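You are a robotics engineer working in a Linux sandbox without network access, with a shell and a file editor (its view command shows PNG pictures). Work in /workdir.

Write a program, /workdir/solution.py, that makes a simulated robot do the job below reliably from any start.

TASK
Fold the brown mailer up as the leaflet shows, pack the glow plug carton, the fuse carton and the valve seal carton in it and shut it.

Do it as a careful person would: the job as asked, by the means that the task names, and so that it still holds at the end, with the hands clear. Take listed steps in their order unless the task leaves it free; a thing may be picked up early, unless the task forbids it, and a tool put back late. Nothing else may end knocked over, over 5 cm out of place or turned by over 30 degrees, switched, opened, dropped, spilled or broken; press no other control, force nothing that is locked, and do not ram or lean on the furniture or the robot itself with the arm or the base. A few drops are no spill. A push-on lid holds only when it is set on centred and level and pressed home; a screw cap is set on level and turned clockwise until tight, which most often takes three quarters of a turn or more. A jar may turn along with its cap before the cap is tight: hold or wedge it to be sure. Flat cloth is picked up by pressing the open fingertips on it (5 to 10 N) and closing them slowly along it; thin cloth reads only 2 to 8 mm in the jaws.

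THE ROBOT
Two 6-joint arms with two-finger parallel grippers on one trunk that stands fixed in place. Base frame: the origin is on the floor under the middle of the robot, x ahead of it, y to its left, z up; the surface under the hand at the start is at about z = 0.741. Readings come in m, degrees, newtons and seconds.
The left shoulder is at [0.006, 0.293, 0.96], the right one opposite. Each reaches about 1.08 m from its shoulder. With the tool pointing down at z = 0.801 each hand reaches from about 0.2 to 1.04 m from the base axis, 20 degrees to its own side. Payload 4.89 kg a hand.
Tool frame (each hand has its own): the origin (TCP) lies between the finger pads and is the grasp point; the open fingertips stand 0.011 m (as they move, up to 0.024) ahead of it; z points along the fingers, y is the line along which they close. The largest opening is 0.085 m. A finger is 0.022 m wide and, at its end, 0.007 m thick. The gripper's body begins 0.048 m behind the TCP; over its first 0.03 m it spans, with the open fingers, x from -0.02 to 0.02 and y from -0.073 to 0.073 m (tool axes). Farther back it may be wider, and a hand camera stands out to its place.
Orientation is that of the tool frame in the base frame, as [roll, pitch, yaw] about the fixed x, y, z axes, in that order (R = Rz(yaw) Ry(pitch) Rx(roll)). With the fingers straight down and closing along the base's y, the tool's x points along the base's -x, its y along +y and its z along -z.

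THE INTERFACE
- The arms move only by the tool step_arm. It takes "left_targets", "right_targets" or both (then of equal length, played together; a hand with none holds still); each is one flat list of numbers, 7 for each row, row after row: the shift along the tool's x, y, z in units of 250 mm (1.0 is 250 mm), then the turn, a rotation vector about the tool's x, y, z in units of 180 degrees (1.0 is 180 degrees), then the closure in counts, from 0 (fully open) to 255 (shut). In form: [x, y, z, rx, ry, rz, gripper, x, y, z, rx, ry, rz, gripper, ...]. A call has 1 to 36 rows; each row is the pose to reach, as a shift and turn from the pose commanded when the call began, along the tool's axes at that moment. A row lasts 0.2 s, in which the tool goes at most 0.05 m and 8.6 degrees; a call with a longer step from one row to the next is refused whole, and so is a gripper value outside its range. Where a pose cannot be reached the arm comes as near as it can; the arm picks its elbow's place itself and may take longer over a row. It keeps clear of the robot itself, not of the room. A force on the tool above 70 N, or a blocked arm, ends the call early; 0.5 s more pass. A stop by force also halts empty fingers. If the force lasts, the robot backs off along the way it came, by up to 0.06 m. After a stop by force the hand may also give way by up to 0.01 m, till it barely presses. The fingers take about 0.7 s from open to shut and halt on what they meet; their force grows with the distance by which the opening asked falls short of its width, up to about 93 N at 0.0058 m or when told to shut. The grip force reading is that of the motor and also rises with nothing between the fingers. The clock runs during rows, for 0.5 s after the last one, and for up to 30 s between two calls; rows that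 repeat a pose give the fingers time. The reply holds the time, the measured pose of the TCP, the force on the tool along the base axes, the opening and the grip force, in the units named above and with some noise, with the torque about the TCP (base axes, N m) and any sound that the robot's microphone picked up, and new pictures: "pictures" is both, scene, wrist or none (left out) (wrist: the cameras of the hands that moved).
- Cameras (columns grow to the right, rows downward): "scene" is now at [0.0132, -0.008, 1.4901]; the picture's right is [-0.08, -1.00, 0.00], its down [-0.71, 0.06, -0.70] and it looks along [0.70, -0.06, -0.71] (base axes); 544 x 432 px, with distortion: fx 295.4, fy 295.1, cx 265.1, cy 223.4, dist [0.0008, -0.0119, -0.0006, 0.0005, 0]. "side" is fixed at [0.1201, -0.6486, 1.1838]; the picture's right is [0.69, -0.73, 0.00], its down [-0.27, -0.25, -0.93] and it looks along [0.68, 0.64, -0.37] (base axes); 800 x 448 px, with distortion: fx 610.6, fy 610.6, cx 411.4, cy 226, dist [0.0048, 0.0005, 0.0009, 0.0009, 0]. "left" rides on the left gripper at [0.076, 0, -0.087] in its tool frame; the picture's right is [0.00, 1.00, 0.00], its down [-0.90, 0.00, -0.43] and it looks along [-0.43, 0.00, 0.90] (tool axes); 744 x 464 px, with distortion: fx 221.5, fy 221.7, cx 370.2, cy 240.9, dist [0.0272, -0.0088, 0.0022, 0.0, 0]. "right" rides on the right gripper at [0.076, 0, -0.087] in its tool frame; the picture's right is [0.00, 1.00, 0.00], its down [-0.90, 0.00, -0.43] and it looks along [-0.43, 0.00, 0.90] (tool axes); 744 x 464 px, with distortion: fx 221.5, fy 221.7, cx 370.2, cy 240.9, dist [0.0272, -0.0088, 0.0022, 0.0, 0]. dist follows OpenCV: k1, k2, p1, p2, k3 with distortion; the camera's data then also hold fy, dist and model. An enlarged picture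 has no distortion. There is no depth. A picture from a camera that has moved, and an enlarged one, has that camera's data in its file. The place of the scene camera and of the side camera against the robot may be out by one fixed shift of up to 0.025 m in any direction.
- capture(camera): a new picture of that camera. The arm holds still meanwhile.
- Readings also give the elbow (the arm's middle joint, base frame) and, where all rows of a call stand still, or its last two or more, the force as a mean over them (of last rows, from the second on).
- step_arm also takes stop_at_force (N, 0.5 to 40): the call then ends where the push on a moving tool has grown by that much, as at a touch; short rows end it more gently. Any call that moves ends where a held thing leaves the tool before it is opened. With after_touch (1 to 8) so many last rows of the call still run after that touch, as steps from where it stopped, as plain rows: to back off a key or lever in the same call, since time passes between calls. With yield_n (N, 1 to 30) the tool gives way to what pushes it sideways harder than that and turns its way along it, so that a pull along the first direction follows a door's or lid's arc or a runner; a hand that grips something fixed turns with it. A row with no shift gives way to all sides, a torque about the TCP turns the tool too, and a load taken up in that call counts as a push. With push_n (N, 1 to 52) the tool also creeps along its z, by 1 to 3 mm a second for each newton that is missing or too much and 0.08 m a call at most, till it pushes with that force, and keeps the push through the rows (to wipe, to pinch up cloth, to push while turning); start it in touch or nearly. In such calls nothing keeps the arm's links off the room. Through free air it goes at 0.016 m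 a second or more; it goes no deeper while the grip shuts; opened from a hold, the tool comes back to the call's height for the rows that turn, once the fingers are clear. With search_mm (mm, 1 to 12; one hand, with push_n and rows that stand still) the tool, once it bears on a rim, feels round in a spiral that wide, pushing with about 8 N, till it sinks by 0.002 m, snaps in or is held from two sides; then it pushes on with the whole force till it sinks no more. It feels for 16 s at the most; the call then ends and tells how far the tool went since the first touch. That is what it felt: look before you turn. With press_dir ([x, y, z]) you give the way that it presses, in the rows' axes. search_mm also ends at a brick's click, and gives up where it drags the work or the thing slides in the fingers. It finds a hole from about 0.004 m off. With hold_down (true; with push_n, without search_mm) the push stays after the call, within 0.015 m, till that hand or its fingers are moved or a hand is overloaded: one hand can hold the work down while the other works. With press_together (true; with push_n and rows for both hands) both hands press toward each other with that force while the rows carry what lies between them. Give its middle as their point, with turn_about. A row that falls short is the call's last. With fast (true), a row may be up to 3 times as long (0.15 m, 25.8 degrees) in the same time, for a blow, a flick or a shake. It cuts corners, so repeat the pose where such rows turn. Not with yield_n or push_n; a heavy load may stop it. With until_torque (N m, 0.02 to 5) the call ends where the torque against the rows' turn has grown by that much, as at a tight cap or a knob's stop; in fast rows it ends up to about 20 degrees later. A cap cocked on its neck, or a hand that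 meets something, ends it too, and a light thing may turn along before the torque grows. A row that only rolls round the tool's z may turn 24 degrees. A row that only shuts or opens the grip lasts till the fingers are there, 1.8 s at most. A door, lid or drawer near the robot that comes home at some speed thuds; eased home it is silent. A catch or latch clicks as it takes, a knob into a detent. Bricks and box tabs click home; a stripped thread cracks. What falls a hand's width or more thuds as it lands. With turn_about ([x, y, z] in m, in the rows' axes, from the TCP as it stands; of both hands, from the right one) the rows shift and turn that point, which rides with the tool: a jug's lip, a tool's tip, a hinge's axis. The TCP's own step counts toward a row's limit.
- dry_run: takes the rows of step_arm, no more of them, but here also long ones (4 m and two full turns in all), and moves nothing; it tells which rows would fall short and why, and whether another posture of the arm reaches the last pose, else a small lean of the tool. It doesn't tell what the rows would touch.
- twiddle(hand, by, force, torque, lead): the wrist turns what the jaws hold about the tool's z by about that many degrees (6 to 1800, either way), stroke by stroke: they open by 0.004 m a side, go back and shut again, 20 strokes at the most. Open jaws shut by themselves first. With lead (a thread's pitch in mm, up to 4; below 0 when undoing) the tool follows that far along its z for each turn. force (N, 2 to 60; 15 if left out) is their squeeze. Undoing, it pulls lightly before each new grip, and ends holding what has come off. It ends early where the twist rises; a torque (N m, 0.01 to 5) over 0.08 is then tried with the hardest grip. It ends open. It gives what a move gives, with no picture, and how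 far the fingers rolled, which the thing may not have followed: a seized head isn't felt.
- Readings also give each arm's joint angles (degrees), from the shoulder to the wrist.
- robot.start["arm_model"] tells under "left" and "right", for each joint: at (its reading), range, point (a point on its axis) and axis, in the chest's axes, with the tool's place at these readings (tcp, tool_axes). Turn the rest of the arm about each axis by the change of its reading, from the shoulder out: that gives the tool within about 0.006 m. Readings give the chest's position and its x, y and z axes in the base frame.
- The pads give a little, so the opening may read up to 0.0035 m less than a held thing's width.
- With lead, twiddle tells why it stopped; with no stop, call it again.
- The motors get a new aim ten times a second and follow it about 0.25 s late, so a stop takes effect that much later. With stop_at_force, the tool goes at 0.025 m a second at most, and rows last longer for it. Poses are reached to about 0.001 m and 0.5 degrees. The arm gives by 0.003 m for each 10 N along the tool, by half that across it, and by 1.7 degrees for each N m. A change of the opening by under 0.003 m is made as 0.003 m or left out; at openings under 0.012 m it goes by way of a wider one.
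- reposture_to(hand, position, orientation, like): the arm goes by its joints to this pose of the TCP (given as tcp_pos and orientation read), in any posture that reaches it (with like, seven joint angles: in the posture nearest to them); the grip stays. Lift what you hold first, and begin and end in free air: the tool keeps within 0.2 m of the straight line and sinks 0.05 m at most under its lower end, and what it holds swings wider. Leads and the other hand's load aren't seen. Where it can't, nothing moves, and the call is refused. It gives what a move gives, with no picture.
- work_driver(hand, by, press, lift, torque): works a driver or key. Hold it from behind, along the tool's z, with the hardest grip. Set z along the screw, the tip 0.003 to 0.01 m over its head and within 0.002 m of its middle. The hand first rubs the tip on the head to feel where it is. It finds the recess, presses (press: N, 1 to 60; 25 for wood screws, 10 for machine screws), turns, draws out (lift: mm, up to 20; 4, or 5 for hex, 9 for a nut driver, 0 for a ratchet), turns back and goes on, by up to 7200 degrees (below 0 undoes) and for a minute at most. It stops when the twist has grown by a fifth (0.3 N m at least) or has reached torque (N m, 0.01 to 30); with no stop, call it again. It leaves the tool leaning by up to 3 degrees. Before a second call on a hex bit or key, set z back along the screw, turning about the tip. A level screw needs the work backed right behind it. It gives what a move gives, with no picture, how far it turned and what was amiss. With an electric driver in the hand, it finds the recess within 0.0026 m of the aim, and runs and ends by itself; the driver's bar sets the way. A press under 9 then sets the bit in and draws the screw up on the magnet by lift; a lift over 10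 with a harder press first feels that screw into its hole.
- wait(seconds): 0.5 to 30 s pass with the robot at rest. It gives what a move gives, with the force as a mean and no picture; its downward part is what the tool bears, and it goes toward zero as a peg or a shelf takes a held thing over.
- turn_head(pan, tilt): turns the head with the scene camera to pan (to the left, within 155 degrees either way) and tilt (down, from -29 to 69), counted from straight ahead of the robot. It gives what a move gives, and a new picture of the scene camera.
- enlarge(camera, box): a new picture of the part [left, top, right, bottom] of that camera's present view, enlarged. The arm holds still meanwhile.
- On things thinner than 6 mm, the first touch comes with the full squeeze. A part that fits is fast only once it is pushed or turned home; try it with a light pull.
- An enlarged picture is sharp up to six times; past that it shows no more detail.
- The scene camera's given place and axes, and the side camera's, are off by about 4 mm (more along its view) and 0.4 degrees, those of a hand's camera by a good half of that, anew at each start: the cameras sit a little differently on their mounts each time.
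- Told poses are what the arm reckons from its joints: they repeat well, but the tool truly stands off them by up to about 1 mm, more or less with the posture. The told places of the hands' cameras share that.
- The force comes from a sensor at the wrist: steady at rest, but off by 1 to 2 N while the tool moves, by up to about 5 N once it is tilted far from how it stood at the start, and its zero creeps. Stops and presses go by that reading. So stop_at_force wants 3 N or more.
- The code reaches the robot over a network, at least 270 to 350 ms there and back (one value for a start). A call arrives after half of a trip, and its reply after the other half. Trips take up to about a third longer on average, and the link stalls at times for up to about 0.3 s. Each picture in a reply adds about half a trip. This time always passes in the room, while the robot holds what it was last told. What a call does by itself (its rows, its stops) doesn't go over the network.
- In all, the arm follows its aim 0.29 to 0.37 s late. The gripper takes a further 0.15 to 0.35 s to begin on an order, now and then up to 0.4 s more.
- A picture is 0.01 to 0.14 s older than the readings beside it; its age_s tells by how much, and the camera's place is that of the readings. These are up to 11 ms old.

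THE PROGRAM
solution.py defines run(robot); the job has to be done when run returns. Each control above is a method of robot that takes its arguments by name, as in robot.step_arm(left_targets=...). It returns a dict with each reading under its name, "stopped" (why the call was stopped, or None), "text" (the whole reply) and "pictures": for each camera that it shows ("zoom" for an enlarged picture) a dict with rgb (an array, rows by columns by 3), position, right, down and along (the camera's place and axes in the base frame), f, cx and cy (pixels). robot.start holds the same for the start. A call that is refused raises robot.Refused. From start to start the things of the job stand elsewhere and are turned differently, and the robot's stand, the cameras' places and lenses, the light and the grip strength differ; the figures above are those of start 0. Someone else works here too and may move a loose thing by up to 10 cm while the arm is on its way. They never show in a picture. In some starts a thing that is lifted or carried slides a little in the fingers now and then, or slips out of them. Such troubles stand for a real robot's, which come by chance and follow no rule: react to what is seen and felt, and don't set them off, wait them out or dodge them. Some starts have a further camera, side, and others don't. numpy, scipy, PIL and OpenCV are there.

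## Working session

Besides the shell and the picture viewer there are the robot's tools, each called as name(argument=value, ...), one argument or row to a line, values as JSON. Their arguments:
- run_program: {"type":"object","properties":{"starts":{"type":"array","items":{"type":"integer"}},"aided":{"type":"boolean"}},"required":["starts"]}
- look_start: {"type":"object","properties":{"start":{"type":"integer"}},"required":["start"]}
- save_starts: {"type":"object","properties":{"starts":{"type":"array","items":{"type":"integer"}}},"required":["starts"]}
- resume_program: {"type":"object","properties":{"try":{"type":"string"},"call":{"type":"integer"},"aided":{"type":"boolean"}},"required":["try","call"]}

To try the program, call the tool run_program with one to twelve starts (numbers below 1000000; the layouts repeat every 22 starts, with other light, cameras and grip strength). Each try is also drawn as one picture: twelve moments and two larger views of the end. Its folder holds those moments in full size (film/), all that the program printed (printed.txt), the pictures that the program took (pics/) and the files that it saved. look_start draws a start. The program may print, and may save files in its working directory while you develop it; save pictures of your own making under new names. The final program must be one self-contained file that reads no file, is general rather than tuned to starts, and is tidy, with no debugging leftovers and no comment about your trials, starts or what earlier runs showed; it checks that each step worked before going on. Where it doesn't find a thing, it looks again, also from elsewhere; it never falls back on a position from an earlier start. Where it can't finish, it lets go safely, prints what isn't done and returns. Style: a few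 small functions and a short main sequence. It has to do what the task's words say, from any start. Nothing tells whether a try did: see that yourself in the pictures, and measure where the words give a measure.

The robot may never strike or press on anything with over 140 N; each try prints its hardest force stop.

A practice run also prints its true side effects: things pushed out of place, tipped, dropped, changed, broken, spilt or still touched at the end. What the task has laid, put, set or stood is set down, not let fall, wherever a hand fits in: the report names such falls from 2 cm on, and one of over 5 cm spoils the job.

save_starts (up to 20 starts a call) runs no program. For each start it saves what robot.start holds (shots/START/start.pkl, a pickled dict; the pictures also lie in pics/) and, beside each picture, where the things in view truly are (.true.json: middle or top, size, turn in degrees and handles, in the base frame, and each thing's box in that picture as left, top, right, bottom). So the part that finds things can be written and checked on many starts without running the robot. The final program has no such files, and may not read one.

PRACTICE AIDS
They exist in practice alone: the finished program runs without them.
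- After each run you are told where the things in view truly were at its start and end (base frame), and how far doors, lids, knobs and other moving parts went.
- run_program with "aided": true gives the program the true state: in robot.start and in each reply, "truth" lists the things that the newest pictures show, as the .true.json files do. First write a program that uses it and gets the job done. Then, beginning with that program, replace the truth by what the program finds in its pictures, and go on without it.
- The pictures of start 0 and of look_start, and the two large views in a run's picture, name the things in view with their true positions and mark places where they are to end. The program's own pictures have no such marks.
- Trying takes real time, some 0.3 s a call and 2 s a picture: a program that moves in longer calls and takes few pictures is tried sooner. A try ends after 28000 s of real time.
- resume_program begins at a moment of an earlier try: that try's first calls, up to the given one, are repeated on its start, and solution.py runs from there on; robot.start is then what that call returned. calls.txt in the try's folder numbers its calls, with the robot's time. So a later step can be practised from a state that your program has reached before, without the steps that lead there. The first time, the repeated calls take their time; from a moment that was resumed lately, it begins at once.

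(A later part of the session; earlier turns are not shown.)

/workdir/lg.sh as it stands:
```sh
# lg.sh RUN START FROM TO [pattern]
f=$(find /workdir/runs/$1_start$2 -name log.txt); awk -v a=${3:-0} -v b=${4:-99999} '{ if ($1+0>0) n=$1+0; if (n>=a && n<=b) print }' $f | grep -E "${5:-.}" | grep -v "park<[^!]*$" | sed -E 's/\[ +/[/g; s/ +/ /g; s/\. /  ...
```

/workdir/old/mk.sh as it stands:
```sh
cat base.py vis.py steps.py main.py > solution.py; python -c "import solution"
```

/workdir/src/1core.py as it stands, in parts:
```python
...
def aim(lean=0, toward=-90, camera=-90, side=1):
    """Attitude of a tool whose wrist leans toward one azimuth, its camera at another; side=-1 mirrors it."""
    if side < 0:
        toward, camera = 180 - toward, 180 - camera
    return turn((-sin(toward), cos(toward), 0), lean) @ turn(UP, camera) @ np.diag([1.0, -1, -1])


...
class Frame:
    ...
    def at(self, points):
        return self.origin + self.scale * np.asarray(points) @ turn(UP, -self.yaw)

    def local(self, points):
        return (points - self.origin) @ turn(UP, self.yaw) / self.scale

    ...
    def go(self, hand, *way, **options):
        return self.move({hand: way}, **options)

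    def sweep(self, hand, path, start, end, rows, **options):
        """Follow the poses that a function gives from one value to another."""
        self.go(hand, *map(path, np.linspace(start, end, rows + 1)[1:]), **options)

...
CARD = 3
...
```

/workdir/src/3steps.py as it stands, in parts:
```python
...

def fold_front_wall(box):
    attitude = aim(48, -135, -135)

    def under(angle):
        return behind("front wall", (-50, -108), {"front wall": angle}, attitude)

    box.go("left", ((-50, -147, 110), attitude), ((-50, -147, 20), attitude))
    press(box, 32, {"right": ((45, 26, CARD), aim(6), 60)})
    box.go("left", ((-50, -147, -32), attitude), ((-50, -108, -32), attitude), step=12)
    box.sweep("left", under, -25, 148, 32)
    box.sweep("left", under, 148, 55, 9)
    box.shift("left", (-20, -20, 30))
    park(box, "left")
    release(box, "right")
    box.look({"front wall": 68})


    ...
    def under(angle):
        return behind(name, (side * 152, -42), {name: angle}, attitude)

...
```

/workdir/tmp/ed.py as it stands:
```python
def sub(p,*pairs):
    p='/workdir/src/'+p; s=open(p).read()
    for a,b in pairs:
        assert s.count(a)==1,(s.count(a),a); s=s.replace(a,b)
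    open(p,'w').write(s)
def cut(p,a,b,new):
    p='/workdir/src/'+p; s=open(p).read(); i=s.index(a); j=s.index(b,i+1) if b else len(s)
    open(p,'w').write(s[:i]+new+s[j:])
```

```bash
cd /workdir && sed -n 55,90p old/solution_106.py; sed -n 243,264p old/solution_106.py; sed -n 582,686p old/solution_106.py; sh lg.sh 109 138904 73 87 . 170
```

```text
def aim(lean=0, toward=-90, camera=-90, side=1):
    """Attitude of a tool whose wrist leans toward one azimuth, its camera at another; side=-1 mirrors it."""
    if side < 0:
        toward, camera = 180 - toward, 180 - camera
    return turn((-sin(toward), cos(toward), 0), lean) @ turn(UP, camera) @ np.diag([1.0, -1, -1])


def tip_reach(opening):
    """How far the fingertips stand ahead of the TCP."""
    return np.sqrt(56.7 ** 2 - (opening / 2 - 6.4) ** 2) - 32.3


def tip_radius(attitude, direction=UP):
    """How far a fingertip's corner stands out from its middle in a direction."""
    return np.abs(vec(*direction) @ attitude) @ (11, 6.5, 0)


def wrist(pose, behind=242):
    return pose[0] - behind * pose[1][:, 2]


def spare_reach(hand, pose):
    return WRIST_REACH - np.linalg.norm(wrist(pose)[:2] - ARM_BASE[hand])


def subdivide(pose, way, step):
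    """Poses along a way, each within one row of the one before."""
    path = []
    for goal in way:
        shift, spin = goal[0] - pose[0], Rotation.from_matrix(pose[1].T @ goal[1]).as_rotvec(degrees=True)
        count = int(np.ceil(max(1, np.linalg.norm(shift) / step, np.linalg.norm(spin) / 8.01)))
        for k in np.arange(1, count + 1) / count:
            path.append((pose[0] + k * shift, pose[1] @ turn(spin, k), pose[2] + k * (goal[2] - pose[2])))
        pose = goal
    return path



def placed(name, folds):
    """Rotation and shift that take a panel from the flat blank to where these folds put it."""
    parent, point, axis, _ = PANELS[name]
    if parent is None:
        return np.eye(3), np.zeros(3)
    rotation, shift = placed(parent, folds)
    point, fold = vec(*point, CARD / 2), turn((*axis, 0), folds.get(name, 0))
    return rotation @ fold, shift + rotation @ (point - fold @ point)


def on_panel(name, points, folds):
    rotation, shift = placed(name, folds)
    return np.asarray(points) @ rotation.T + shift


def behind(name, spot, folds, attitude, gap=0):
    """Pose of shut fingertips against a spot on a panel's outer face."""
    normal = placed(name, folds)[0][:, 2]
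    return on_panel(name, (*spot, -gap - tip_radius(attitude, normal)), folds), attitude

class Mailer(Thing):
    """The mailer; its shape holds the angle of each panel's crease, and the loose creases are followed by eye."""
    piece, thickness = 16, CARD

    def __init__(self, arms, origin):
        super().__init__(arms, origin, -90)
        self.shape, self.loose, self.locked = dict.fromkeys(PANELS, 0.0), set(), set()
        self.table, self.cartons = None, []

    @property
    def folds(self):
        return self.shape

    def swing(self):
        """The turn that would set it square to the table's edge."""
        return wrap(self.table.yaw - self.yaw)

    def faces(self):
        return [self.at(on_panel(name, CORNERS[name], self.folds)) for name in PANELS]

    def unknowns(self):
        return [(self.folds, name, 5) for name in PANELS if name in self.loose]

    def mask(self, view):
        red, _, blue = cv2.split(view.colours())
        return np.clip(7 * (red - blue) / (red + 30) - 0.3, 0, 1)

    def leaves_free(self, view, points):
        rays = points.reshape(-1, 3) - view.eye()
        return np.isinf(cover(edges_of(self.faces()), view.eye(), rays)).reshape(points.shape[:-1])

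    def free_creases(self):
        parts = [f"{hand} {part}" for hand in HANDS if hand not in self.locked for part in SIDE_PARTS[:3]]
        walls = [] if self.locked else ["back wall", "front wall"]
        return [*walls, *parts, "lid", "tuck flap", "left lid wing", "right lid wing"]

    def expect(self, folds, loose=True):
        self.folds.update(folds)
        self.loose = self.loose | set(folds) if loose else self.loose - set(folds)

    def scan(self, sights, name):
        """Try a crease at all its angles."""
        expected, scores = self.folds[name], {}
        for angle in range(-8, 116, 4):
            self.folds[name] = angle
            scores[angle] = self.score(sights) - min(abs(angle - expected) / 15, 1.5)
        self.folds[name] = max(scores, key=scores.get)

    def follow(self, views, creases=(), region=NEAR):
        """Bring the model up to date with some views; tells how well they bear it out."""
        sights = self.sights(views)
        self.keep_best(sights, [self.search(sights, *region)])
        for name in creases:
            self.scan(sights, name)
        self.fit(sights, self.unknowns(), blurs=(3, 1.5))
        return self.agreement(sights).mean()

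    def views(self, *more_faces):
        scene, *hands = self.arms.cameras.values()
        return [scene.close_up(np.vstack([*self.faces(), *more_faces]))] + [camera.view() for camera in hands]

    def look(self, worked=()):
        """See where the mailer is, and how the creases just worked on stand; these come with their usual angles."""
        before = self.faces()
        for region in NEAR, WIDE, NEAR:
            self.expect(worked)
            known = self.origin.copy()
            if self.follow(self.views(*before), worked, region) > 0.25 and np.linalg.norm(self.origin - known) < 25:
                return
        raise Unfinished("the mailer is not to be seen where it was")

    def find_flat(self, views):
        """The first search, which also finds the cameras' colour casts and the table's rough height."""
        for view in views:
            view.balance(self.origin + grid(span(180, 8), span(450, 8), [0]))
        sights = self.sights(views)
        blank = self.search(sights[1:], 360, 180, 12)
        blank.fit(sights, [(blank.origin, 2, 10), *views[0].camera.unknowns()], blurs=(10, 6, 2.5))
        found = blank.agreement(sights).mean() > 0.45
        if found:
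            self.become(blank)
        return found


def look_round(arms, found, what):
    """Look over the table from one standpoint after another till something is found; gives the last views."""
    for ahead, apart, lean in ((560, 200, 22), (690, 370, 15), (640, 130, 15)):
        above = Frame(arms, (ahead, 0, TABLE_HEIGHT + 330), -90)
        above.move({hand: [((SIDE[hand] * apart, 0, 0), aim(lean), 85)] * 3 for hand in HANDS})
        views = [camera.view() for camera in arms.cameras.values()]
        if found(views):
            return views
    raise Unfinished(f"{what} is not to be seen")


def look_for_cartons(box):
    missing = [carton for carton in box.cartons if not carton.packed]

    def found(views):
        if box.follow(views) > 0.25:
            missing[:] = [carton for carton in missing if not carton.find(views, box)]
        return not missing
    look_round(box.arms, found, "a carton")


73 135s get_under_lid<fold_back_wall | l [-42.7 -66.5 9.1] F[0 -3 5] w80.8 g1.2
74 137s get_under_lid<fold_back_wall | l [-36.4 -56.1 15.2] F[-2 -1 9] w81.1 g3.1
75 138s get_under_lid<fold_back_wall | l [-36.7 -56.4 15.3] F[-3 -1 9] w81.5 g3.2 | r [45.1 258.4 37.1] F[2 0 -1]
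76 142s get_under_lid<fold_back_wall | l [-29.9 -36.4 11.5] F[-3 -3 18] w80.8 g6.8
77 143s bear<get_under_lid | l [-29.9 -36.3 11.3] F[-1 -2 26] w81.1 g7.4
78 149s fold_back_wall<raise_walls | l [-30.2 -35.7 10.9] F[-1 -3 24] w81.1 g6.8 | r [59.8 20.7 187.3] F[1 0 1]
79 154s fold_back_wall<raise_walls | l [-29.6 -36.7 11.1] F[-1 -4 24] w81.5 g7.9 | r [60.7 19.7 41.2] F[3 9 11]
80 160s fold_back_wall<raise_walls | l [-29.4 -36.9 11 ] F[0 -4 24] w81.5 g7.6 | r [50.6 124.6 98.6] F[2 -1 1]
81 161s fold_back_wall<raise_walls | l [-29.4 -36.9 11 ] F[-2 -5 25] w81.5 g7.6 | r [180.6 124.6 99.3] F[3 -1 1]
82 163s fold_back_wall<raise_walls | l [-29.7 -35.9 24.8] F[1 -2 1] w79.2 g0.2 !! STOP stopped in row 3 (left hand): the held thing left the tool; the commanded pose is n
83 164s fold_back_wall<raise_walls | l [-28.5 -36.5 25.8] F[1 -2 1] w79.2 g0.1 | r [181.1 124.2 99.2] F[2 -1 1]
84 165s fold_back_wall<raise_walls | l [-28.5 -67.4 56 ] F[1 -2 1] w79.2 g0.0
```

```bash
cd /workdir && cat mk.sh; sed -n 215,241p old/solution_106.py; for r in 300024 300010 300027; do sh lg.sh 104 $r 0 230 "crease_side" 130 | grep -v "F\[. . .\] |" | head -14; done
```

```text
# mk.sh [RUN_startS FIRST_STAGE LAST_STAGE]
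cd /workdir/src; cat 1core.py 2*.py 3steps.py 4main.py 9dev.py > ../solution.py
if [ -n "$1" ]; then echo "RESUME=('$2','${3:-shut}','$(base64 -w0 ../runs/$1/state_$2.pkl)')" >> ../solution.py; grep "STAGE $2" ../runs/$1/log.txt; fi
def die_cut():
    """The panels as name: (parent, a point on the crease, the crease's axis, convex outline)."""
    panels = {
        "floor": (None, (0, 0), (0, 0), strip(-98.3, 98.3, -56.5, 56.5)),
        "front wall": ("floor", (0, -56.5), (-1, 0), strip(-95, 95, -125.2, -56.5)),
        "back wall": ("floor", (0, 56.5), (1, 0), strip(-95, 95, 56.5, 125.2)),
        "lid": ("back wall", (0, 125.2), (1, 0), strip(-88, 88, 125.2, 235.2)),
        "tuck flap": ("lid", (0, 235.2), (1, 0), [(-83, 235.2), (83, 235.2), (83, 280), (77, 291), (63, 297),
                                                  (-63, 297), (-77, 291), (-83, 280)]),
    }
    ear = vec((94.9, 60), (149, 60), (149, 108.5), (124, 123), (94.9, 124.5))
    wing = [(87.2, 127), (112, 136), (135, 152), (149, 172), (149, 206), (87.2, 226)]
    for hand, side in SIDE.items():
        for name, parent, outline in (("front ear", "front wall", ear * (1, -1)), ("back ear", "back wall", ear),
                                      ("outer wall", "floor", strip(98.3, 167.3, -58.5, 58.5)),
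                                      ("wall top", hand + " outer wall", strip(167.3, 174, -54, 54)),
                                      ("inner wall", hand + " wall top", strip(174, 242, -52, 52)),
                                      ("lid wing", "lid", wing)):
            panels[f"{hand} {name}"] = (parent, (side * outline[0][0], 0), (0, -side), vec(*outline) * (side, 1))
    return panels


PANELS = die_cut()
SIDE_PARTS = "front ear", "back ear", "outer wall", "wall top", "inner wall"
CARD = 3
CORNERS = {name: np.insert(vec(*outline), 2, CARD / 2, axis=1) for name, (*_, outline) in PANELS.items()}
OUTLINE = np.vstack([np.linspace(start, end, int(np.linalg.norm(end - start) / 15) + 2)
186 388s crease_side<prepare_side | l [-178.9 -77.9 -11.1] F[1 -4 0] | r [37 9.9 5.8] F[1 -4 25] w30.0 g3.1
187 390s crease_side<prepare_side | l [-149.1 -42.5 -45.5] F[1 -5 0] | r [37 9.9 5.8] F[0 -3 24] w30.0 g2.7
188 396s crease_side<prepare_side | l [-105.6 -41.9 56 ] F[-1 -4 -1] | r [37.1 10.1 5.8] F[1 -3 24] w30.0 g2.8
189 398s crease_side<prepare_side | l [-150.6 -42.2 17.4] F[1 -4 0] | r [37.1 10.1 5.8] F[2 -3 24] w30.0 g3.7
190 400s crease_side<prepare_side | l [-185.7 -78.5 37.4] F[1 -4 0] | r [37 10.1 5.8] F[3 -2 24] w30.0 g3.6
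194 LOOK crease_side<prepare_side q0.43 moved [-0.1 1 ] -0.5 err [-0.3 0.3 -0 ] low=42/nan rbe=0/-10
219 464s crease_side<prepare_side | l [-37.7 9.1 5.3] F[-1 -4 27] w30.4 g4.1 | r [179.6 -76.8 -11 ] F[0 0 -1]
220 466s crease_side<prepare_side | l [-37.7 9.1 5.3] F[-1 -4 27] w30.4 g4.0 | r [150 -41.2 -46.4] F[0 -1 -2]
221 472s crease_side<prepare_side | l [-37.5 9.3 5.3] F[0 -4 27] w30.4 g3.3 | r [106.3 -41 54.7] F[1 0 -2]
222 475s crease_side<prepare_side | l [-37.5 9.2 5.3] F[-1 -3 27] w30.4 g4.0 | r [151.3 -40.6 16.6] F[0 0 -2]
223 476s crease_side<prepare_side | l [-37.5 9.3 5.3] F[-1 -4 26] w30.4 g3.6 | r [186.2 -76.9 35.9] F[-1 0 -2]
227 LOOK crease_side<prepare_side q0.42 moved [0.1 0.9] 0.3 err [-0.1 0.1 -0.2] row=41/nan
140 285s crease_side<prepare_side | l [-150.7 -41.6 -46.4] F[0 -1 3] | r [38.3 10 4.9] F[1 -4 28] w31.8 g5.2
141 291s crease_side<prepare_side | l [-106.6 -41.2 54.7] F[-2 1 2] | r [38 10.7 5 ] F[0 -2 27] w31.5 g4.2
147 LOOK crease_side<prepare_side q0.43 moved [-0.4 1.4] -0.9 err [0.1 0.7 -0 ] low=42/nan rbe=0/-7
172 359s crease_side<prepare_side | l [-38.3 8.7 4.4] F[-1 -5 26] w31.8 g4.9 | r [179.4 -76.2 -11.4] F[-2 1 1]
173 361s crease_side<prepare_side | l [-38.3 8.8 4.4] F[0 -4 26] w31.8 g4.1 | r [148.8 -40.8 -45.2] F[-1 -1 1]
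174 367s crease_side<prepare_side | l [-38.3 9.4 4.6] F[0 -2 25] w31.5 g3.5 | r [105.7 -41 55.6] F[0 0 0]
175 369s crease_side<prepare_side | l [-38.3 9.4 4.6] F[0 -2 26] w31.5 g2.7 | r [150.9 -41 17.8] F[-2 1 1]
176 371s crease_side<prepare_side | l [-38.3 9.4 4.6] F[-1 -2 26] w31.5 g3.8 | r [185.6 -77.4 36.7] F[-2 1 1]
180 LOOK crease_side<prepare_side q0.38 moved [0.5 1.6] 0.9 err [0.7 0.3 0.2] row=42/nan
171 356s crease_side<prepare_side | l [-181.4 -76.9 -9.5] F[2 0 -1] | r [36.7 8.6 5.5] F[1 -1 25] w30.5 g3.7
173 364s crease_side<prepare_side | l [-107.4 -42 56 ] F[1 0 -1] | r [36.4 9.4 5.6] F[0 0 25] w30.0 g3.4
174 366s crease_side<prepare_side | l [-152.4 -42.6 18 ] F[2 0 -1] | r [36.3 9.4 5.6] F[0 0 25] w30.0 g3.7
175 368s crease_side<prepare_side | l [-187.3 -78.8 37.3] F[3 0 -1] | r [36.3 9.4 5.6] F[1 0 25] w30.0 g3.2
179 LOOK crease_side<prepare_side q0.41 moved [-0.6 3.3] -1.5 err [-0.2 0.9 -0.4] low=41/nan
202 428s crease_side<prepare_side | l [-39 9.5 5.7] F[1 -2 23] w30.8 g3.3 | r [180.5 -78.4 -11.3] F[-1 1 -1]
203 430s crease_side<prepare_side | l [-39 9.4 5.7] F[1 -1 23] w30.8 g3.9 | r [149.4 -43.2 -46 ] F[0 1 -1]
204 436s crease_side<prepare_side | l [-39 10 5.6] F[1 0 23] w30.8 g3.3 | r [106.8 -43.1 55.1] F[1 2 -2]
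205 439s crease_side<prepare_side | l [-39 9.9 5.6] F[1 0 23] w30.8 g2.9 | r [151.1 -43.5 16.8] F[-1 1 -1]
206 440s crease_side<prepare_side | l [-39 9.9 5.6] F[0 0 23] w30.8 g2.9 | r [186.6 -79.1 36.5] F[-1 1 -1]
210 LOOK crease_side<prepare_side q0.38 moved [0.3 2.2] 1.2 err [0.9 0.9 0.4] row=41/nan
```

```bash
cd /workdir && python3 - <<'E'
import sys; sys.path.insert(0,'tmp')
from ed import *
sub('3steps.py',('''def fold_front_wall(box):
    attitude = aim(48, -135, -135)
''','''def fold_front_wall(box):
    """Lift the wall's edge before pushing it over: a push on the edge of the flat wall would swivel the blank."""
    attitude = aim(48, -135, -135)
    low = -32 if box.table.local(box.at((-50, -124, 0)))[1] < -25 else 11
'''),('''    box.go("left", ((-50, -147, -32), attitude), ((-50, -108, -32), attitude), step=12)
    box.sweep("left", under, -25, 148, 32)
''','''    box.go("left", ((-50, -147, low), attitude), ((-50, -124, low), attitude), step=12)
    box.go("left", under(28), step=5)
    box.sweep("left", under, 28, 148, 22)
'''))
E
sh mk.sh 109_start138904 raise_walls raise_walls
```

```text
60 ==== STAGE raise_walls
```

resume_program(
  try="109_start138904",
  call=60,
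  aided=true,
)

```text
start 138904: the program ran to its end; ended at 208 s after 45 calls; force stops 0; side effects: none; picture: runs/110_start138904/film.png
truly, at the start (base frame, m): brown mailer middle [0.732, -0.018, 0.734], turned -78.0 degrees; glow plug carton middle [0.792, 0.327, 0.741], turned 47.0 degrees; brown mailer inside top [0.736, -0.017, 0.735], turned -78.0 degrees; fuse carton middle [0.952, -0.18, 0.74], turned -32.0 degrees; valve seal carton middle [0.854, -0.315, 0.741], turned 163.0 degrees; brown mailer right front ear middle [0.67, -0.154, 0.734], turned to -0.0 degrees (shut 90.0, open 0.0); brown mailer left inner wall middle [0.687, 0.185, 0.734], turned to 0.0 degrees (shut 90.0, open 0.0); brown mailer left wall top middle [0.695, 0.149, 0.734], turned to 0.0 degrees (shut 90.0, open 0.0); brown mailer right wall top middle [0.769, -0.185, 0.734], turned to 0.0 degrees (shut 90.0, open 0.0); brown mailer right inner wall middle [0.777, -0.221, 0.734], turned to 0.0 degrees (shut 90.0, open 0.0); brown mailer right outer wall middle [0.761, -0.148, 0.734], turned to -0.0 degrees (shut 90.0, open 0.0); brown mailer left outer wall middle [0.704, 0.112, 0.734], turned to -0.0 degrees (shut 90.0, open 0.0); brown mailer left front ear middle [0.619, 0.08, 0.734], turned to -0.0 degrees (shut 90.0, open 0.0); brown mailer front wall middle [0.643, -0.037, 0.734], turned to 0.0 degrees (shut 90.0, open 0.0); brown mailer left back ear middle [0.794, 0.119, 0.734], turned to 0.0 degrees (shut 90.0, open 0.0); brown mailer right back ear middle [0.845, -0.116, 0.734], turned to 0.0 degrees (shut 90.0, open 0.0)
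truly, at the end (base frame, m): brown mailer middle [0.661, -0.003, 0.734], turned -95.0 degrees; glow plug carton middle [0.792, 0.327, 0.741], turned 47.0 degrees; brown mailer inside top [0.665, -0.003, 0.735], turned -95.0 degrees; fuse carton middle [0.744, -0.361, 0.74], turned -93.0 degrees; valve seal carton middle [0.854, -0.315, 0.741], turned 163.0 degrees; brown mailer right lid wing middle [0.745, -0.123, 0.852], turned to 1.1 degrees (shut 90.0, open 0.0); brown mailer right inner wall middle [0.644, -0.21, 0.734], turned to 0.0 degrees (shut 90.0, open 0.0); brown mailer left front ear middle [0.602, 0.122, 0.764], turned to 0.5 degrees (shut 90.0, open 0.0); brown mailer left inner wall middle [0.679, 0.204, 0.734], turned to -0.0 degrees (shut 90.0, open 0.0); brown mailer right front ear middle [0.581, -0.117, 0.764], turned to 0.0 degrees (shut 90.0, open 0.0); brown mailer right wall top middle [0.647, -0.173, 0.734], turned to 0.0 degrees (shut 90.0, open 0.0); brown mailer left lid wing middle [0.765, 0.101, 0.852], turned to 0.0 degrees (shut 90.0, open 0.0); brown mailer left wall top middle [0.675, 0.167, 0.734], turned to 0.0 degrees (shut 90.0, open 0.0); brown mailer right outer wall middle [0.65, -0.136, 0.734], turned to 0.1 degrees (shut 90.0, open 0.0); brown mailer right back ear middle [0.721, -0.128, 0.764], turned to -7.2 degrees (shut 90.0, open 0.0); brown mailer left outer wall middle [0.672, 0.129, 0.734], turned to 0.0 degrees (shut 90.0, open 0.0)
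truly, parts that move: brown mailer right front ear turns from 90 (shut) to 0 (open) degrees: -0 at the start, -0 to -0 on the way, 0 at the end; brown mailer left inner wall turns from 90 (shut) to 0 (open) degrees: 0 at the start, 0 to 0 on the way, -0 at the end; brown mailer left wall top turns from 90 (shut) to 0 (open) degrees: 0 at the start, 0 to 0 on the way, 0 at the end; brown mailer right wall top turns from 90 (shut) to 0 (open) degrees: 0 at the start, 0 to 0 on the way, 0 at the end; brown mailer right inner wall turns from 90 (shut) to 0 (open) degrees: 0 at the start, 0 to 0 on the way, 0 at the end; brown mailer right outer wall turns from 90 (shut) to 0 (open) degrees: -0 at the start, -0 to 0.1 on the way, 0.1 at the end; brown mailer left outer wall turns from 90 (shut) to 0 (open) degrees: -0 at the start, -0 to 0.9 on the way, 0 at the end; brown mailer left front ear turns from 90 (shut) to 0 (open) degrees: -0 at the start, -0 to 1 on the way, 0.5 at the end
raise_walls 105 [0.2 0.7 0.2] fw=65 bw=70 l=3 tf=0 lfe=0 lbe=0 low=0 lwt=0 liw=0 llw=0 rfe=0 rbe=0 row=0 rwt=0 riw=0 rlw=0
```

```bash
cd /workdir && sh lg.sh 110 138904 70 125 "front_wall|LOOK" 150 | head -30; sh mk.sh 104_start300024 raise_walls raise_walls
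```

```text
88 LOOK fold_back_wall<raise_walls q0.61 moved [-4 4.9] 3.6 err [0.1 0.7 -0 ] bw=72/73 l=2/0 lbe=0/-7
89 173s fold_front_wall<raise_walls | l [-50 -145.8 19.9] F[0 -2 -1]
90 176s press<fold_front_wall | r [45.4 26.2 15.3] F[0 0 0] w59.7 g0.0
91 178s press<fold_front_wall | r [44.8 26.3 3.5] F[1 -4 16] w61.2 g4.8
94 184s fold_front_wall<raise_walls | l [-50 -123.8 -31.5] F[0 -5 -1] | r [44.8 27 3.2] F[1 -7 29] w61.9 g11.2
95 187s fold_front_wall<raise_walls | l [-49.9 -107.6 13.8] F[0 -4 -5] | r [45.5 28.8 2.9] F[2 -2 26] w62.3 g10.8
96 192s fold_front_wall<raise_walls | l [-50.2 -17.2 36.8] F[1 -6 2] | r [45.1 27.7 -4.2] F[-1 1 12] w63.3 g5.2
97 195s fold_front_wall<raise_walls | l [-50.3 -96.4 35.9] F[0 -1 -1] | r [45.1 27.7 -4.4] F[-1 1 12] w63.3 g4.4
98 196s fold_front_wall<raise_walls | l [-69.6 -117 65.5] F[0 -2 -1] | r [45.1 27.7 -4.6] F[0 2 11] w63.3 g4.1
100 201s release<fold_front_wall | r [45.3 26 18.8] F[0 0 -1] w58.7 g0.2 !! STOP stopped in row 3 (right hand): the held thing left the tool; the comm
101 202s release<fold_front_wall | l [-271.5 -45.5 220.3] F[1 -1 0] | r [45.2 26 19.3] F[0 0 0] w58.7 g0.1
105 LOOK fold_front_wall<raise_walls q0.66 moved [-4.6 9.7] -5.9 err [0.2 0.3 -0.2] fw=65/66 rbe=0/-7
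84 ==== STAGE raise_walls
```

```bash
cd /workdir && cat > solution.py <<'E'
import cv2,numpy as np
def run(robot):
    ims=[]
    for c in ('left','right'):
        r=robot.capture(camera=c); ims.append(r['pictures'][c]['rgb'])
    cv2.imwrite('pair.png',np.hstack(ims)[...,::-1])
    r=robot.wait(seconds=0.5)
    print([l for l in r['text'].split('\n') if l.startswith('right_')])
E
```

```text
(no output)
```

resume_program(
  try="110_start138904",
  call=97,
)

```text
start 138904: the program ran to its end; ended at 198 s after 3 calls; force stops 0; side effects: post box is still touched; picture: runs/111_start138904/film.png
truly, at the start (base frame, m): brown mailer middle [0.732, -0.018, 0.734], turned -78.0 degrees; glow plug carton middle [0.792, 0.327, 0.741], turned 47.0 degrees; brown mailer inside top [0.736, -0.017, 0.735], turned -78.0 degrees; fuse carton middle [0.952, -0.18, 0.74], turned -32.0 degrees; valve seal carton middle [0.854, -0.315, 0.741], turned 163.0 degrees; brown mailer right front ear middle [0.67, -0.154, 0.734], turned to -0.0 degrees (shut 90.0, open 0.0); brown mailer left inner wall middle [0.687, 0.185, 0.734], turned to 0.0 degrees (shut 90.0, open 0.0); brown mailer left wall top middle [0.695, 0.149, 0.734], turned to 0.0 degrees (shut 90.0, open 0.0); brown mailer right wall top middle [0.769, -0.185, 0.734], turned to 0.0 degrees (shut 90.0, open 0.0); brown mailer right inner wall middle [0.777, -0.221, 0.734], turned to 0.0 degrees (shut 90.0, open 0.0); brown mailer right outer wall middle [0.761, -0.148, 0.734], turned to -0.0 degrees (shut 90.0, open 0.0); brown mailer left outer wall middle [0.704, 0.112, 0.734], turned to -0.0 degrees (shut 90.0, open 0.0); brown mailer left front ear middle [0.619, 0.08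, 0.734], turned to -0.0 degrees (shut 90.0, open 0.0); brown mailer front wall middle [0.643, -0.037, 0.734], turned to 0.0 degrees (shut 90.0, open 0.0); brown mailer left back ear middle [0.794, 0.119, 0.734], turned to 0.0 degrees (shut 90.0, open 0.0); brown mailer right back ear middle [0.845, -0.116, 0.734], turned to 0.0 degrees (shut 90.0, open 0.0)
truly, at the end (base frame, m): brown mailer middle [0.662, -0.003, 0.734], turned -95.0 degrees; glow plug carton middle [0.792, 0.327, 0.741], turned 47.0 degrees; brown mailer inside top [0.666, -0.003, 0.735], turned -95.0 degrees; fuse carton middle [0.744, -0.361, 0.74], turned -93.0 degrees; valve seal carton middle [0.854, -0.315, 0.741], turned 163.0 degrees; brown mailer back wall middle [0.728, -0.009, 0.767], turned to 72.2 degrees (shut 90.0, open 0.0); brown mailer front wall middle [0.591, 0.003, 0.765], turned to 65.9 degrees (shut 90.0, open 0.0); brown mailer right outer wall middle [0.651, -0.136, 0.734], turned to 0.1 degrees (shut 90.0, open 0.0); brown mailer right back ear middle [0.721, -0.128, 0.764], turned to -7.2 degrees (shut 90.0, open 0.0); brown mailer left front ear middle [0.602, 0.122, 0.764], turned to 0.5 degrees (shut 90.0, open 0.0); brown mailer right front ear middle [0.582, -0.117, 0.764], turned to 0.0 degrees (shut 90.0, open 0.0); brown mailer right wall top middle [0.647, -0.173, 0.734], turned to 0.0 degrees (shut 90.0, open 0.0); brown mailer lid middle [0.755, -0.011, 0.852], turned to 0.3 degrees (shut 90.0, open 0.0); brown mailer right lid wing middle [0.746, -0.123, 0.852], turned to 1.1 degrees (shut 90.0, open 0.0); brown mailer left outer wall middle [0.673, 0.129, 0.734], turned to -0.0 degrees (shut 90.0, open 0.0); brown mailer right inner wall middle [0.644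, -0.21, 0.734], turned to 0.0 degrees (shut 90.0, open 0.0)
truly, parts that move: brown mailer right front ear turns from 90 (shut) to 0 (open) degrees: -0 at the start, -0 to -0 on the way, 0 at the end; brown mailer left inner wall turns from 90 (shut) to 0 (open) degrees: 0 at the start, 0 to 0 on the way, 0 at the end; brown mailer left wall top turns from 90 (shut) to 0 (open) degrees: 0 at the start, 0 to 0 on the way, 0 at the end; brown mailer right wall top turns from 90 (shut) to 0 (open) degrees: 0 at the start, 0 to 0 on the way, 0 at the end; brown mailer right inner wall turns from 90 (shut) to 0 (open) degrees: 0 at the start, 0 to 0 on the way, 0 at the end; brown mailer right outer wall turns from 90 (shut) to 0 (open) degrees: -0 at the start, -0 to 0.1 on the way, 0.1 at the end; brown mailer left outer wall turns from 90 (shut) to 0 (open) degrees: -0 at the start, -0 to 0.9 on the way, -0 at the end; brown mailer left front ear turns from 90 (shut) to 0 (open) degrees: -0 at the start, -0 to 1 on the way, 0.5 at the end
['right_tcp_pos: [0.6781, -0.0524, 0.7465]', 'right_orientation: [-179.7, 6.3, -178.9]', 'right_ft_force: [1.3, 1.0, 11.7]', 'right_mean force: [1.45, 0.87, 11.39]', 'right_ft_torque: [-0.09, 0.1, -0.04]', 'right_gripper_width: 0.0633', 'right_grasp_force: 4.4', 'right_joint angles: [20.8, 46.3, 0.0, 88.7, 140.8, 92.4, 19.6]', 'right_elbow: [0.3451, -0.304, 1.2539]']
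```

```bash
cd /workdir && cp $(find runs/111_start138904 -name pair.png) tmp/a.png; cp old/solution_106.py solution.py
```

```text
(no output)
```

View /workdir/tmp/a.png

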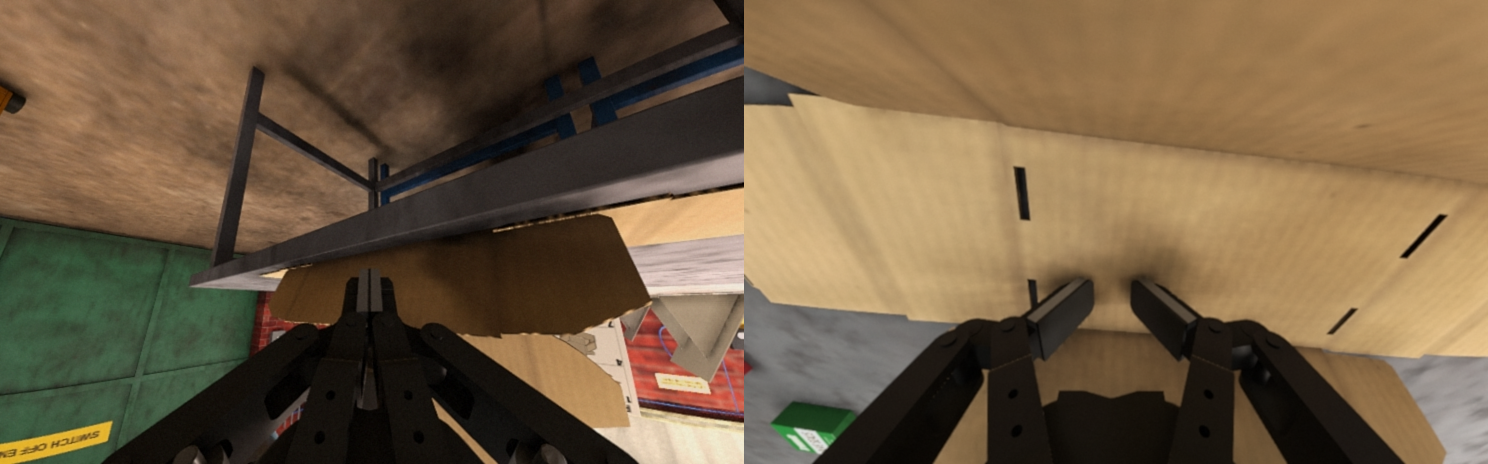

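```bash
cd /workdir && grep -n "press(" src/*.py | cut -c1-150; sh lg.sh 109 138904 105 290 "bear<|LOOK" 150 | head -40; sh lg.sh 109 138904 118 150 "fold_ear<" 150 | head -8
```

```text
src/3steps.py:25:def press(frame, force, poses, clear=140):
src/3steps.py:57:    press(box, 22, {hand: rim}, clear=25)
src/3steps.py:285:    press(box, 32, {"right": ((45, 26, CARD), aim(6), 60)})
src/3steps.py:348:    press(box, 28, {holder: ((-side * 38, 8, CARD), aim(15, 0, 0, -side), 30)})
src/4main.py:53:        with contextlib.suppress(Unfinished, robot.Refused):
115 LOOK shove<prepare_side q0.52 moved [-0.7 1.2] -0.2 err [0.1 0.2 -0.2] l=-1/-0 lbe=0/-8
118 240s bear<press | r [37.1 9.2 5.3] F[2 -3 23] w30.8 g2.7
119 241s bear<press | r [37.1 9.3 5.2] F[2 -4 25] w30.8 g3.6
133 LOOK fold_ears<prepare_side q0.42 moved [-0 1.7] 0.3 err [0.1 1.9 0.2] fw=54/56 bw=62/61 lfe=75/76 lbe=77/80 rbe=0/-8
142 LOOK crease_side<prepare_side q0.45 moved [0 4.7] -1.9 err [0.1 3.7 0.1] low=40/nan rbe=0/-8
148 LOOK prepare_side<prepare_sides q0.54 moved [-0.5 -1.8] -0.2 err [-0.4 1.8 -0.2] rbe=0/-8
151 316s bear<press | l [-37.7 9.1 4.4] F[0 -2 20] w41.6 g5.9
152 317s bear<press | l [-38 9.8 4.7] F[-2 -3 26] w30.0 g3.5
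166 LOOK fold_ears<prepare_side q0.40 moved [0.9 -1.1] 0.1 err [0.5 0.7 -0.1] rfe=76/76 rbe=80/81
175 LOOK crease_side<prepare_side q0.40 moved [0.6 2.2] 1.2 err [1.2 0.9 0 ] row=41/nan
181 LOOK prepare_side<prepare_sides q0.51 moved [-0.9 1.4] -0.3 err [0.3 2.4 -0.3]
192 LOOK shove<prepare_sides q0.57 moved [0.1 -1.6] -0.1 err [0.3 0.3 -0.1] fw=61/63
199 LOOK close_side<close_right_side q0.48 moved [0.6 0.1] 0.2 err [0.9 0.4 0.1] row=30/nan
229 LOOK close_side<close_right_side q0.47 moved [-0.3 -0.5] -0.1 err [-0.3 -0.1 -0 ] low=35/35 row=88/nan
234 LOOK close_right_side<close_sides q0.54 moved [-0.2 0.8] -0.6 err [0.5 -0.2 -0.4] lbe=79/nan
241 LOOK grip_wall<close_left_side q0.52 moved [-0.3 -0.2] 0.2 err [0.1 0.6 -0.5]
244 LOOK close_side<close_left_side q0.52 moved [0.1 0 ] 0.0 err [0.2 0.6 -0.5] low=34/nan
274 LOOK close_side<close_left_side q0.49 moved [0.2 0.1] -0.1 err [0.5 0.6 -0.6] low=88/nan
281 LOOK drop_wall<close_left_side q0.52 moved [-1.1 -0.2] -0.0 err [-0.6 0.4 -0.3]
285 LOOK look_for_cartons<pack q0.55 moved [0 0.4] 0.1 err [-0.6 0.8 -0.2]
120 244s fold_ear<fold_ears | l [-181.4 95.4 25.8] F[-1 0 -3] | r [37.1 9.3 5.2] F[2 -3 26] w30.8 g3.5
121 246s fold_ear<fold_ears | l [-136.7 95.7 15.7] F[-1 0 -3] | r [37.1 9.3 5.2] F[2 -4 26] w30.8 g3.2
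122 253s fold_ear<fold_ears | l [-60.3 37 31.1] F[-1 -2 0] | r [37.1 9.4 5.2] F[2 -3 26] w30.8 g3.4
123 256s fold_ear<fold_ears | l [-126.2 33.3 31.3] F[0 -1 -3] | r [37.1 9.4 5.2] F[3 -4 26] w30.8 g3.6
124 257s fold_ear<fold_ears | l [-171.3 33.4 112 ] F[-1 -1 -3] | r [37.1 9.4 5.2] F[3 -3 25] w30.8 g3.6
125 260s fold_ear<fold_ears | l [-182 -96.3 24.7] F[-1 -2 -2] | r [37 9.5 5.3] F[2 -4 26] w31.2 g3.5
126 261s fold_ear<fold_ears | l [-137 -96.5 14.8] F[-1 -1 -2] | r [37 9.5 5.2] F[1 -4 26] w30.8 g3.2
127 268s fold_ear<fold_ears | l [-60.9 -36.1 31.1] F[-1 1 0] | r [37 9.6 5.2] F[2 -4 25] w30.8 g3.6
```

```bash
cd /workdir && python3 - <<'E'
import sys; sys.path.insert(0,'tmp')
from ed import *
sub('3steps.py',('((45, 26, CARD), aim(6), 60)','((26, 26, CARD), aim(6), 30)'))
E
sh mk.sh 109_start138904 raise_walls raise_walls
```

```text
60 ==== STAGE raise_walls
```

resume_program(
  try="109_start138904",
  call=60,
  aided=true,
)

```text
start 138904: the program ran to its end; ended at 209 s after 45 calls; force stops 0; side effects: none; picture: runs/112_start138904/film.png
truly, at the start (base frame, m): brown mailer middle [0.732, -0.018, 0.734], turned -78.0 degrees; glow plug carton middle [0.792, 0.327, 0.741], turned 47.0 degrees; brown mailer inside top [0.736, -0.017, 0.735], turned -78.0 degrees; fuse carton middle [0.952, -0.18, 0.74], turned -32.0 degrees; valve seal carton middle [0.854, -0.315, 0.741], turned 163.0 degrees; brown mailer right front ear middle [0.67, -0.154, 0.734], turned to -0.0 degrees (shut 90.0, open 0.0); brown mailer left inner wall middle [0.687, 0.185, 0.734], turned to 0.0 degrees (shut 90.0, open 0.0); brown mailer left wall top middle [0.695, 0.149, 0.734], turned to 0.0 degrees (shut 90.0, open 0.0); brown mailer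 right wall top middle [0.769, -0.185, 0.734], turned to 0.0 degrees (shut 90.0, open 0.0); brown mailer right inner wall middle [0.777, -0.221, 0.734], turned to 0.0 degrees (shut 90.0, open 0.0); brown mailer right outer wall middle [0.761, -0.148, 0.734], turned to -0.0 degrees (shut 90.0, open 0.0); brown mailer left outer wall middle [0.704, 0.112, 0.734], turned to -0.0 degrees (shut 90.0, open 0.0); brown mailer left front ear middle [0.619, 0.08, 0.734], turned to -0.0 degrees (shut 90.0, open 0.0); brown mailer front wall middle [0.643, -0.037, 0.734], turned to 0.0 degrees (shut 90.0, open 0.0); brown mailer left back ear middle [0.794, 0.119, 0.734], turned to 0.0 degrees (shut 90.0, open 0.0); brown mailer right back ear middle [0.845, -0.116, 0.734], turned to 0.0 degrees (shut 90.0, open 0.0)
truly, at the end (base frame, m): brown mailer middle [0.653, -0.008, 0.734], turned -89.0 degrees; glow plug carton middle [0.792, 0.327, 0.741], turned 47.0 degrees; brown mailer inside top [0.657, -0.008, 0.735], turned -89.0 degrees; fuse carton middle [0.744, -0.361, 0.74], turned -93.0 degrees; valve seal carton middle [0.854, -0.315, 0.741], turned 163.0 degrees; brown mailer left lid wing middle [0.744, 0.106, 0.852], turned to 0.0 degrees (shut 90.0, open 0.0); brown mailer right lid wing middle [0.746, -0.119, 0.852], turned to 1.3 degrees (shut 90.0, open 0.0); brown mailer left inner wall middle [0.65, 0.2, 0.734], turned to -0.0 degrees (shut 90.0, open 0.0); brown mailer right inner wall middle [0.655, -0.216, 0.734], turned to 0.0 degrees (shut 90.0, open 0.0); brown mailer right front ear middle [0.586, -0.129, 0.765], turned to -0.9 degrees (shut 90.0, open 0.0); brown mailer left front ear middle [0.583, 0.112, 0.765], turned to -0.9 degrees (shut 90.0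, open 0.0); brown mailer left wall top middle [0.65, 0.163, 0.734], turned to 0.0 degrees (shut 90.0, open 0.0); brown mailer right wall top middle [0.655, -0.179, 0.734], turned to 0.0 degrees (shut 90.0, open 0.0); brown mailer left outer wall middle [0.651, 0.125, 0.734], turned to 0.0 degrees (shut 90.0, open 0.0); brown mailer right outer wall middle [0.654, -0.141, 0.734], turned to 0.0 degrees (shut 90.0, open 0.0); brown mailer left back ear middle [0.72, 0.113, 0.765], turned to -7.3 degrees (shut 90.0, open 0.0)
truly, parts that move: brown mailer right front ear turns from 90 (shut) to 0 (open) degrees: -0 at the start, -4.7 to -0 on the way, -0.9 at the end; brown mailer left inner wall turns from 90 (shut) to 0 (open) degrees: 0 at the start, 0 to 0 on the way, -0 at the end; brown mailer left wall top turns from 90 (shut) to 0 (open) degrees: 0 at the start, 0 to 0 on the way, 0 at the end; brown mailer right wall top turns from 90 (shut) to 0 (open) degrees: 0 at the start, 0 to 0 on the way, 0 at the end; brown mailer right inner wall turns from 90 (shut) to 0 (open) degrees: 0 at the start, 0 to 0 on the way, 0 at the end; brown mailer right outer wall turns from 90 (shut) to 0 (open) degrees: -0 at the start, -0 to 0.1 on the way, 0 at the end; brown mailer left outer wall turns from 90 (shut) to 0 (open) degrees: -0 at the start, -0 to 0.9 on the way, 0 at the end; brown mailer left front ear turns from 90 (shut) to 0 (open) degrees: -0 at the start, -4.7 to 1.1 on the way, -0.9 at the end
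raise_walls 105 [0.3 0.4 0.2] fw=69 bw=71 l=2 tf=0 lfe=0 lbe=0 low=0 lwt=0 liw=0 llw=0 rfe=0 rbe=0 row=0 rwt=0 riw=0 rlw=0
```

```bash
cd /workdir && sh lg.sh 112 138904 70 125 "front_wall|LOOK" 130 | head -30; sh mk.sh 104_start300024 raise_walls raise_walls
```

```text
88 LOOK fold_back_wall<raise_walls q0.61 moved [-3.7 4.4] 3.8 err [0.3 0.1 -0 ] bw=72/74 l=1/-1 lbe=0/-7
89 173s fold_front_wall<raise_walls | l [-50.3 -148.8 19.5] F[0 -2 -1]
90 176s press<fold_front_wall | r [26.2 26.7 15.5] F[0 0 0] w30.0 g0.0
91 178s press<fold_front_wall | r [25.8 26.1 3.6] F[2 -5 18] w30.8 g3.1
94 184s fold_front_wall<raise_walls | l [-50.8 -126.4 -31.4] F[0 -2 -1] | r [25.5 26.2 3.3] F[1 -8 31] w31.2 g4.9
95 186s fold_front_wall<raise_walls | l [-50.4 -111.4 12.7] F[-2 -4 -4] | r [25.7 27.5 3.3] F[1 -4 30] w31.2 g5.6
96 192s fold_front_wall<raise_walls | l [-50.5 -21.2 38.1] F[0 -9 6] | r [25.7 27.7 3.3] F[1 -3 30] w31.2 g4.8
97 195s fold_front_wall<raise_walls | l [-51 -98.6 35.6] F[0 -1 -1] | r [25.7 27.6 3.3] F[1 -4 30] w31.2 g4.8
98 196s fold_front_wall<raise_walls | l [-70.3 -118.4 65.3] F[1 -2 -1] | r [25.7 27.7 3.3] F[2 -3 30] w31.2 g5.2
100 201s release<fold_front_wall | r [26.1 26.4 18.9] F[0 0 -1] w30.0 g0.0 !! STOP stopped in row 3 (right hand): the held thing l
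101 203s release<fold_front_wall | l [-271.5 -44.8 220.1] F[0 -1 1] | r [25.9 26.3 19.7] F[0 0 -1] w30.0 g0.1
105 LOOK fold_front_wall<raise_walls q0.65 moved [-0.4 1.5] -0.6 err [-0.1 -0.3 -0.2] fw=69/70 lbe=0/-7
84 ==== STAGE raise_walls
```

resume_program(
  try="104_start300024",
  call=84,
  aided=true,
)

```text
start 300024: the program ran to its end; ended at 272 s after 54 calls; force stops 0; side effects: none; picture: runs/113_start300024/film.png
truly, at the start (base frame, m): brown mailer middle [0.727, 0.068, 0.74], turned -63.0 degrees; glow plug carton middle [0.723, 0.413, 0.748], turned 40.0 degrees; brown mailer inside top [0.731, 0.07, 0.741], turned -63.0 degrees; fuse carton middle [0.731, -0.212, 0.746], turned -33.0 degrees; valve seal carton middle [0.914, -0.19, 0.747], turned -142.0 degrees; brown mailer left front ear middle [0.592, 0.133, 0.74], turned to -0.0 degrees (shut 90.0, open 0.0); brown mailer left inner wall middle [0.631, 0.252, 0.74], turned to 0.0 degrees (shut 90.0, open 0.0); brown mailer left wall top middle [0.648, 0.219, 0.74], turned to 0.0 degrees (shut 90.0, open 0.0); brown mailer left outer wall middle [0.666, 0.186, 0.74], turned to -0.0 degrees (shut 90.0, open 0.0); brown mailer front wall middle [0.646, 0.026, 0.74], turned to 0.0 degrees (shut 90.0, open 0.0); brown mailer left back ear middle [0.751, 0.216, 0.74], turned to 0.0 degrees (shut 90.0, open 0.0); brown mailer right front ear middle [0.703, -0.08, 0.74], turned to -0.0 degrees (shut 90.0, open 0.0); brown mailer back wall middle [0.808, 0.11, 0.74], turned to -0.0 degrees (shut 90.0, open 0.0); brown mailer left lid wing middle [0.835, 0.251, 0.74], turned to 0.0 degrees (shut 90.0, open 0.0); brown mailer right outer wall middle [0.788, -0.05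, 0.74], turned to -0.0 degrees (shut 90.0, open 0.0); brown mailer right wall top middle [0.806, -0.084, 0.74], turned to 0.0 degrees (shut 90.0, open 0.0)
truly, at the end (base frame, m): brown mailer middle [0.677, 0.064, 0.74], turned -81.0 degrees; glow plug carton middle [0.723, 0.413, 0.748], turned 40.0 degrees; brown mailer inside top [0.681, 0.064, 0.741], turned -81.0 degrees; fuse carton middle [0.73, -0.261, 0.746], turned -86.0 degrees; valve seal carton middle [0.914, -0.19, 0.747], turned -142.0 degrees; brown mailer left lid wing middle [0.747, 0.189, 0.859], turned to 0.0 degrees (shut 90.0, open 0.0); brown mailer left inner wall middle [0.644, 0.269, 0.74], turned to 0.1 degrees (shut 90.0, open 0.0); brown mailer right front ear middle [0.629, -0.065, 0.771], turned to -0.8 degrees (shut 90.0, open 0.0); brown mailer left wall top middle [0.65, 0.233, 0.74], turned to -0.1 degrees (shut 90.0, open 0.0); brown mailer right inner wall middle [0.71, -0.142, 0.74], turned to 0.0 degrees (shut 90.0, open 0.0); brown mailer right lid wing middle [0.782, -0.034, 0.86], turned to 1.5 degrees (shut 90.0, open 0.0); brown mailer left front ear middle [0.592, 0.172, 0.771], turned to -0.8 degrees (shut 90.0, open 0.0); brown mailer right wall top middle [0.704, -0.105, 0.74], turned to 0.0 degrees (shut 90.0, open 0.0); brown mailer left back ear middle [0.727, 0.193, 0.771], turned to -9.2 degrees (shut 90.0, open 0.0); brown mailer left outer wall middle [0.656, 0.195, 0.74], turned to 0.0 degrees (shut 90.0, open 0.0); brown mailer right outer wall middle [0.698, -0.068, 0.74], turned to 0.0 degrees (shut 90.0, open 0.0)
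truly, parts that move: brown mailer left front ear turns from 90 (shut) to 0 (open) degrees: -0 at the start, -7.6 to -0 on the way, -0.8 at the end; brown mailer left inner wall turns from 90 (shut) to 0 (open) degrees: 0 at the start, 0 to 0.1 on the way, 0.1 at the end; brown mailer left wall top turns from 90 (shut) to 0 (open) degrees: 0 at the start, -0.1 to 0 on the way, -0.1 at the end; brown mailer left outer wall turns from 90 (shut) to 0 (open) degrees: -0 at the start, -0 to 0.7 on the way, 0 at the end; brown mailer front wall turns from 90 (shut) to 0 (open) degrees: 0 at the start, -3.6 to 139.6 on the way, 71.8 at the end; brown mailer left back ear turns from 90 (shut) to 0 (open) degrees: 0 at the start, -24.1 to 0 on the way, -9.2 at the end; brown mailer right front ear turns from 90 (shut) to 0 (open) degrees: -0 at the start, -7.6 to -0 on the way, -0.8 at the end; brown mailer back wall turns from 90 (shut) to 0 (open) degrees: -0 at the start, -0.6 to 145.9 on the way, 74.5 at the end
raise_walls 138 [0.5 0.6 0.2] fw=71 bw=73 l=2 tf=0 lfe=0 lbe=0 low=0 lwt=0 liw=0 llw=0 rfe=0 rbe=0 row=0 rwt=0 riw=0 rlw=0
```

```bash
cd /workdir && sh lg.sh 113 300024 70 165 "front_wall|LOOK" 130 | head -30
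```

```text
93 LOOK drag_blank<lay_at_edge q0.69 moved [7.6 -5.2] 3.2 err [0.5 -0.3 -0.1]
102 LOOK drag_blank<lay_at_edge q0.70 moved [-1.1 -0.5] 0.5 err [0.2 -0.6 -0.1]
121 LOOK fold_back_wall<raise_walls q0.58 moved [-5.3 6.7] 4.7 err [0.4 -0.4 -0.2] bw=73/75 l=3/1 lbe=0/-9
122 236s fold_front_wall<raise_walls | l [-50.3 -147.4 19.8] F[1 -4 0]
123 239s press<fold_front_wall | r [25.9 25.9 15.3] F[0 0 0] w30.0 g0.1
124 241s press<fold_front_wall | r [25.5 26.1 4 ] F[2 -5 17] w30.8 g2.1
127 246s fold_front_wall<raise_walls | l [-50.4 -124.8 -31.5] F[1 -4 0] | r [25.4 26.1 3.9] F[1 -8 29] w31.6 g4.2
128 249s fold_front_wall<raise_walls | l [-50.2 -110.3 12.7] F[0 -7 -3] | r [25.5 26.3 3.9] F[2 -7 28] w31.2 g5.0
129 255s fold_front_wall<raise_walls | l [-50.2 -20.5 38.4] F[0 -14 7] | r [25.4 26.4 3.9] F[1 -6 28] w31.2 g3.8
130 258s fold_front_wall<raise_walls | l [-50.4 -97.1 35.1] F[0 -4 0] | r [25.3 26.4 3.9] F[1 -7 29] w31.6 g4.2
131 260s fold_front_wall<raise_walls | l [-69.9 -117.5 64.7] F[1 -4 -1] | r [25.5 26.5 3.9] F[2 -7 29] w31.2 g4.0
133 264s release<fold_front_wall | r [25.7 26.7 19.4] F[0 0 -1] w30.0 g0.1 !! STOP stopped in row 3 (right hand): the held thing l
134 266s release<fold_front_wall | l [-275.2 -8.3 221.4] F[0 -1 0] | r [25.8 25.4 20.2] F[0 0 -1] w30.0 g0.0
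138 LOOK fold_front_wall<raise_walls q0.64 moved [0.1 0.1] 0.0 err [0.5 -0.2 0.1] fw=71/71 lbe=0/-9
```

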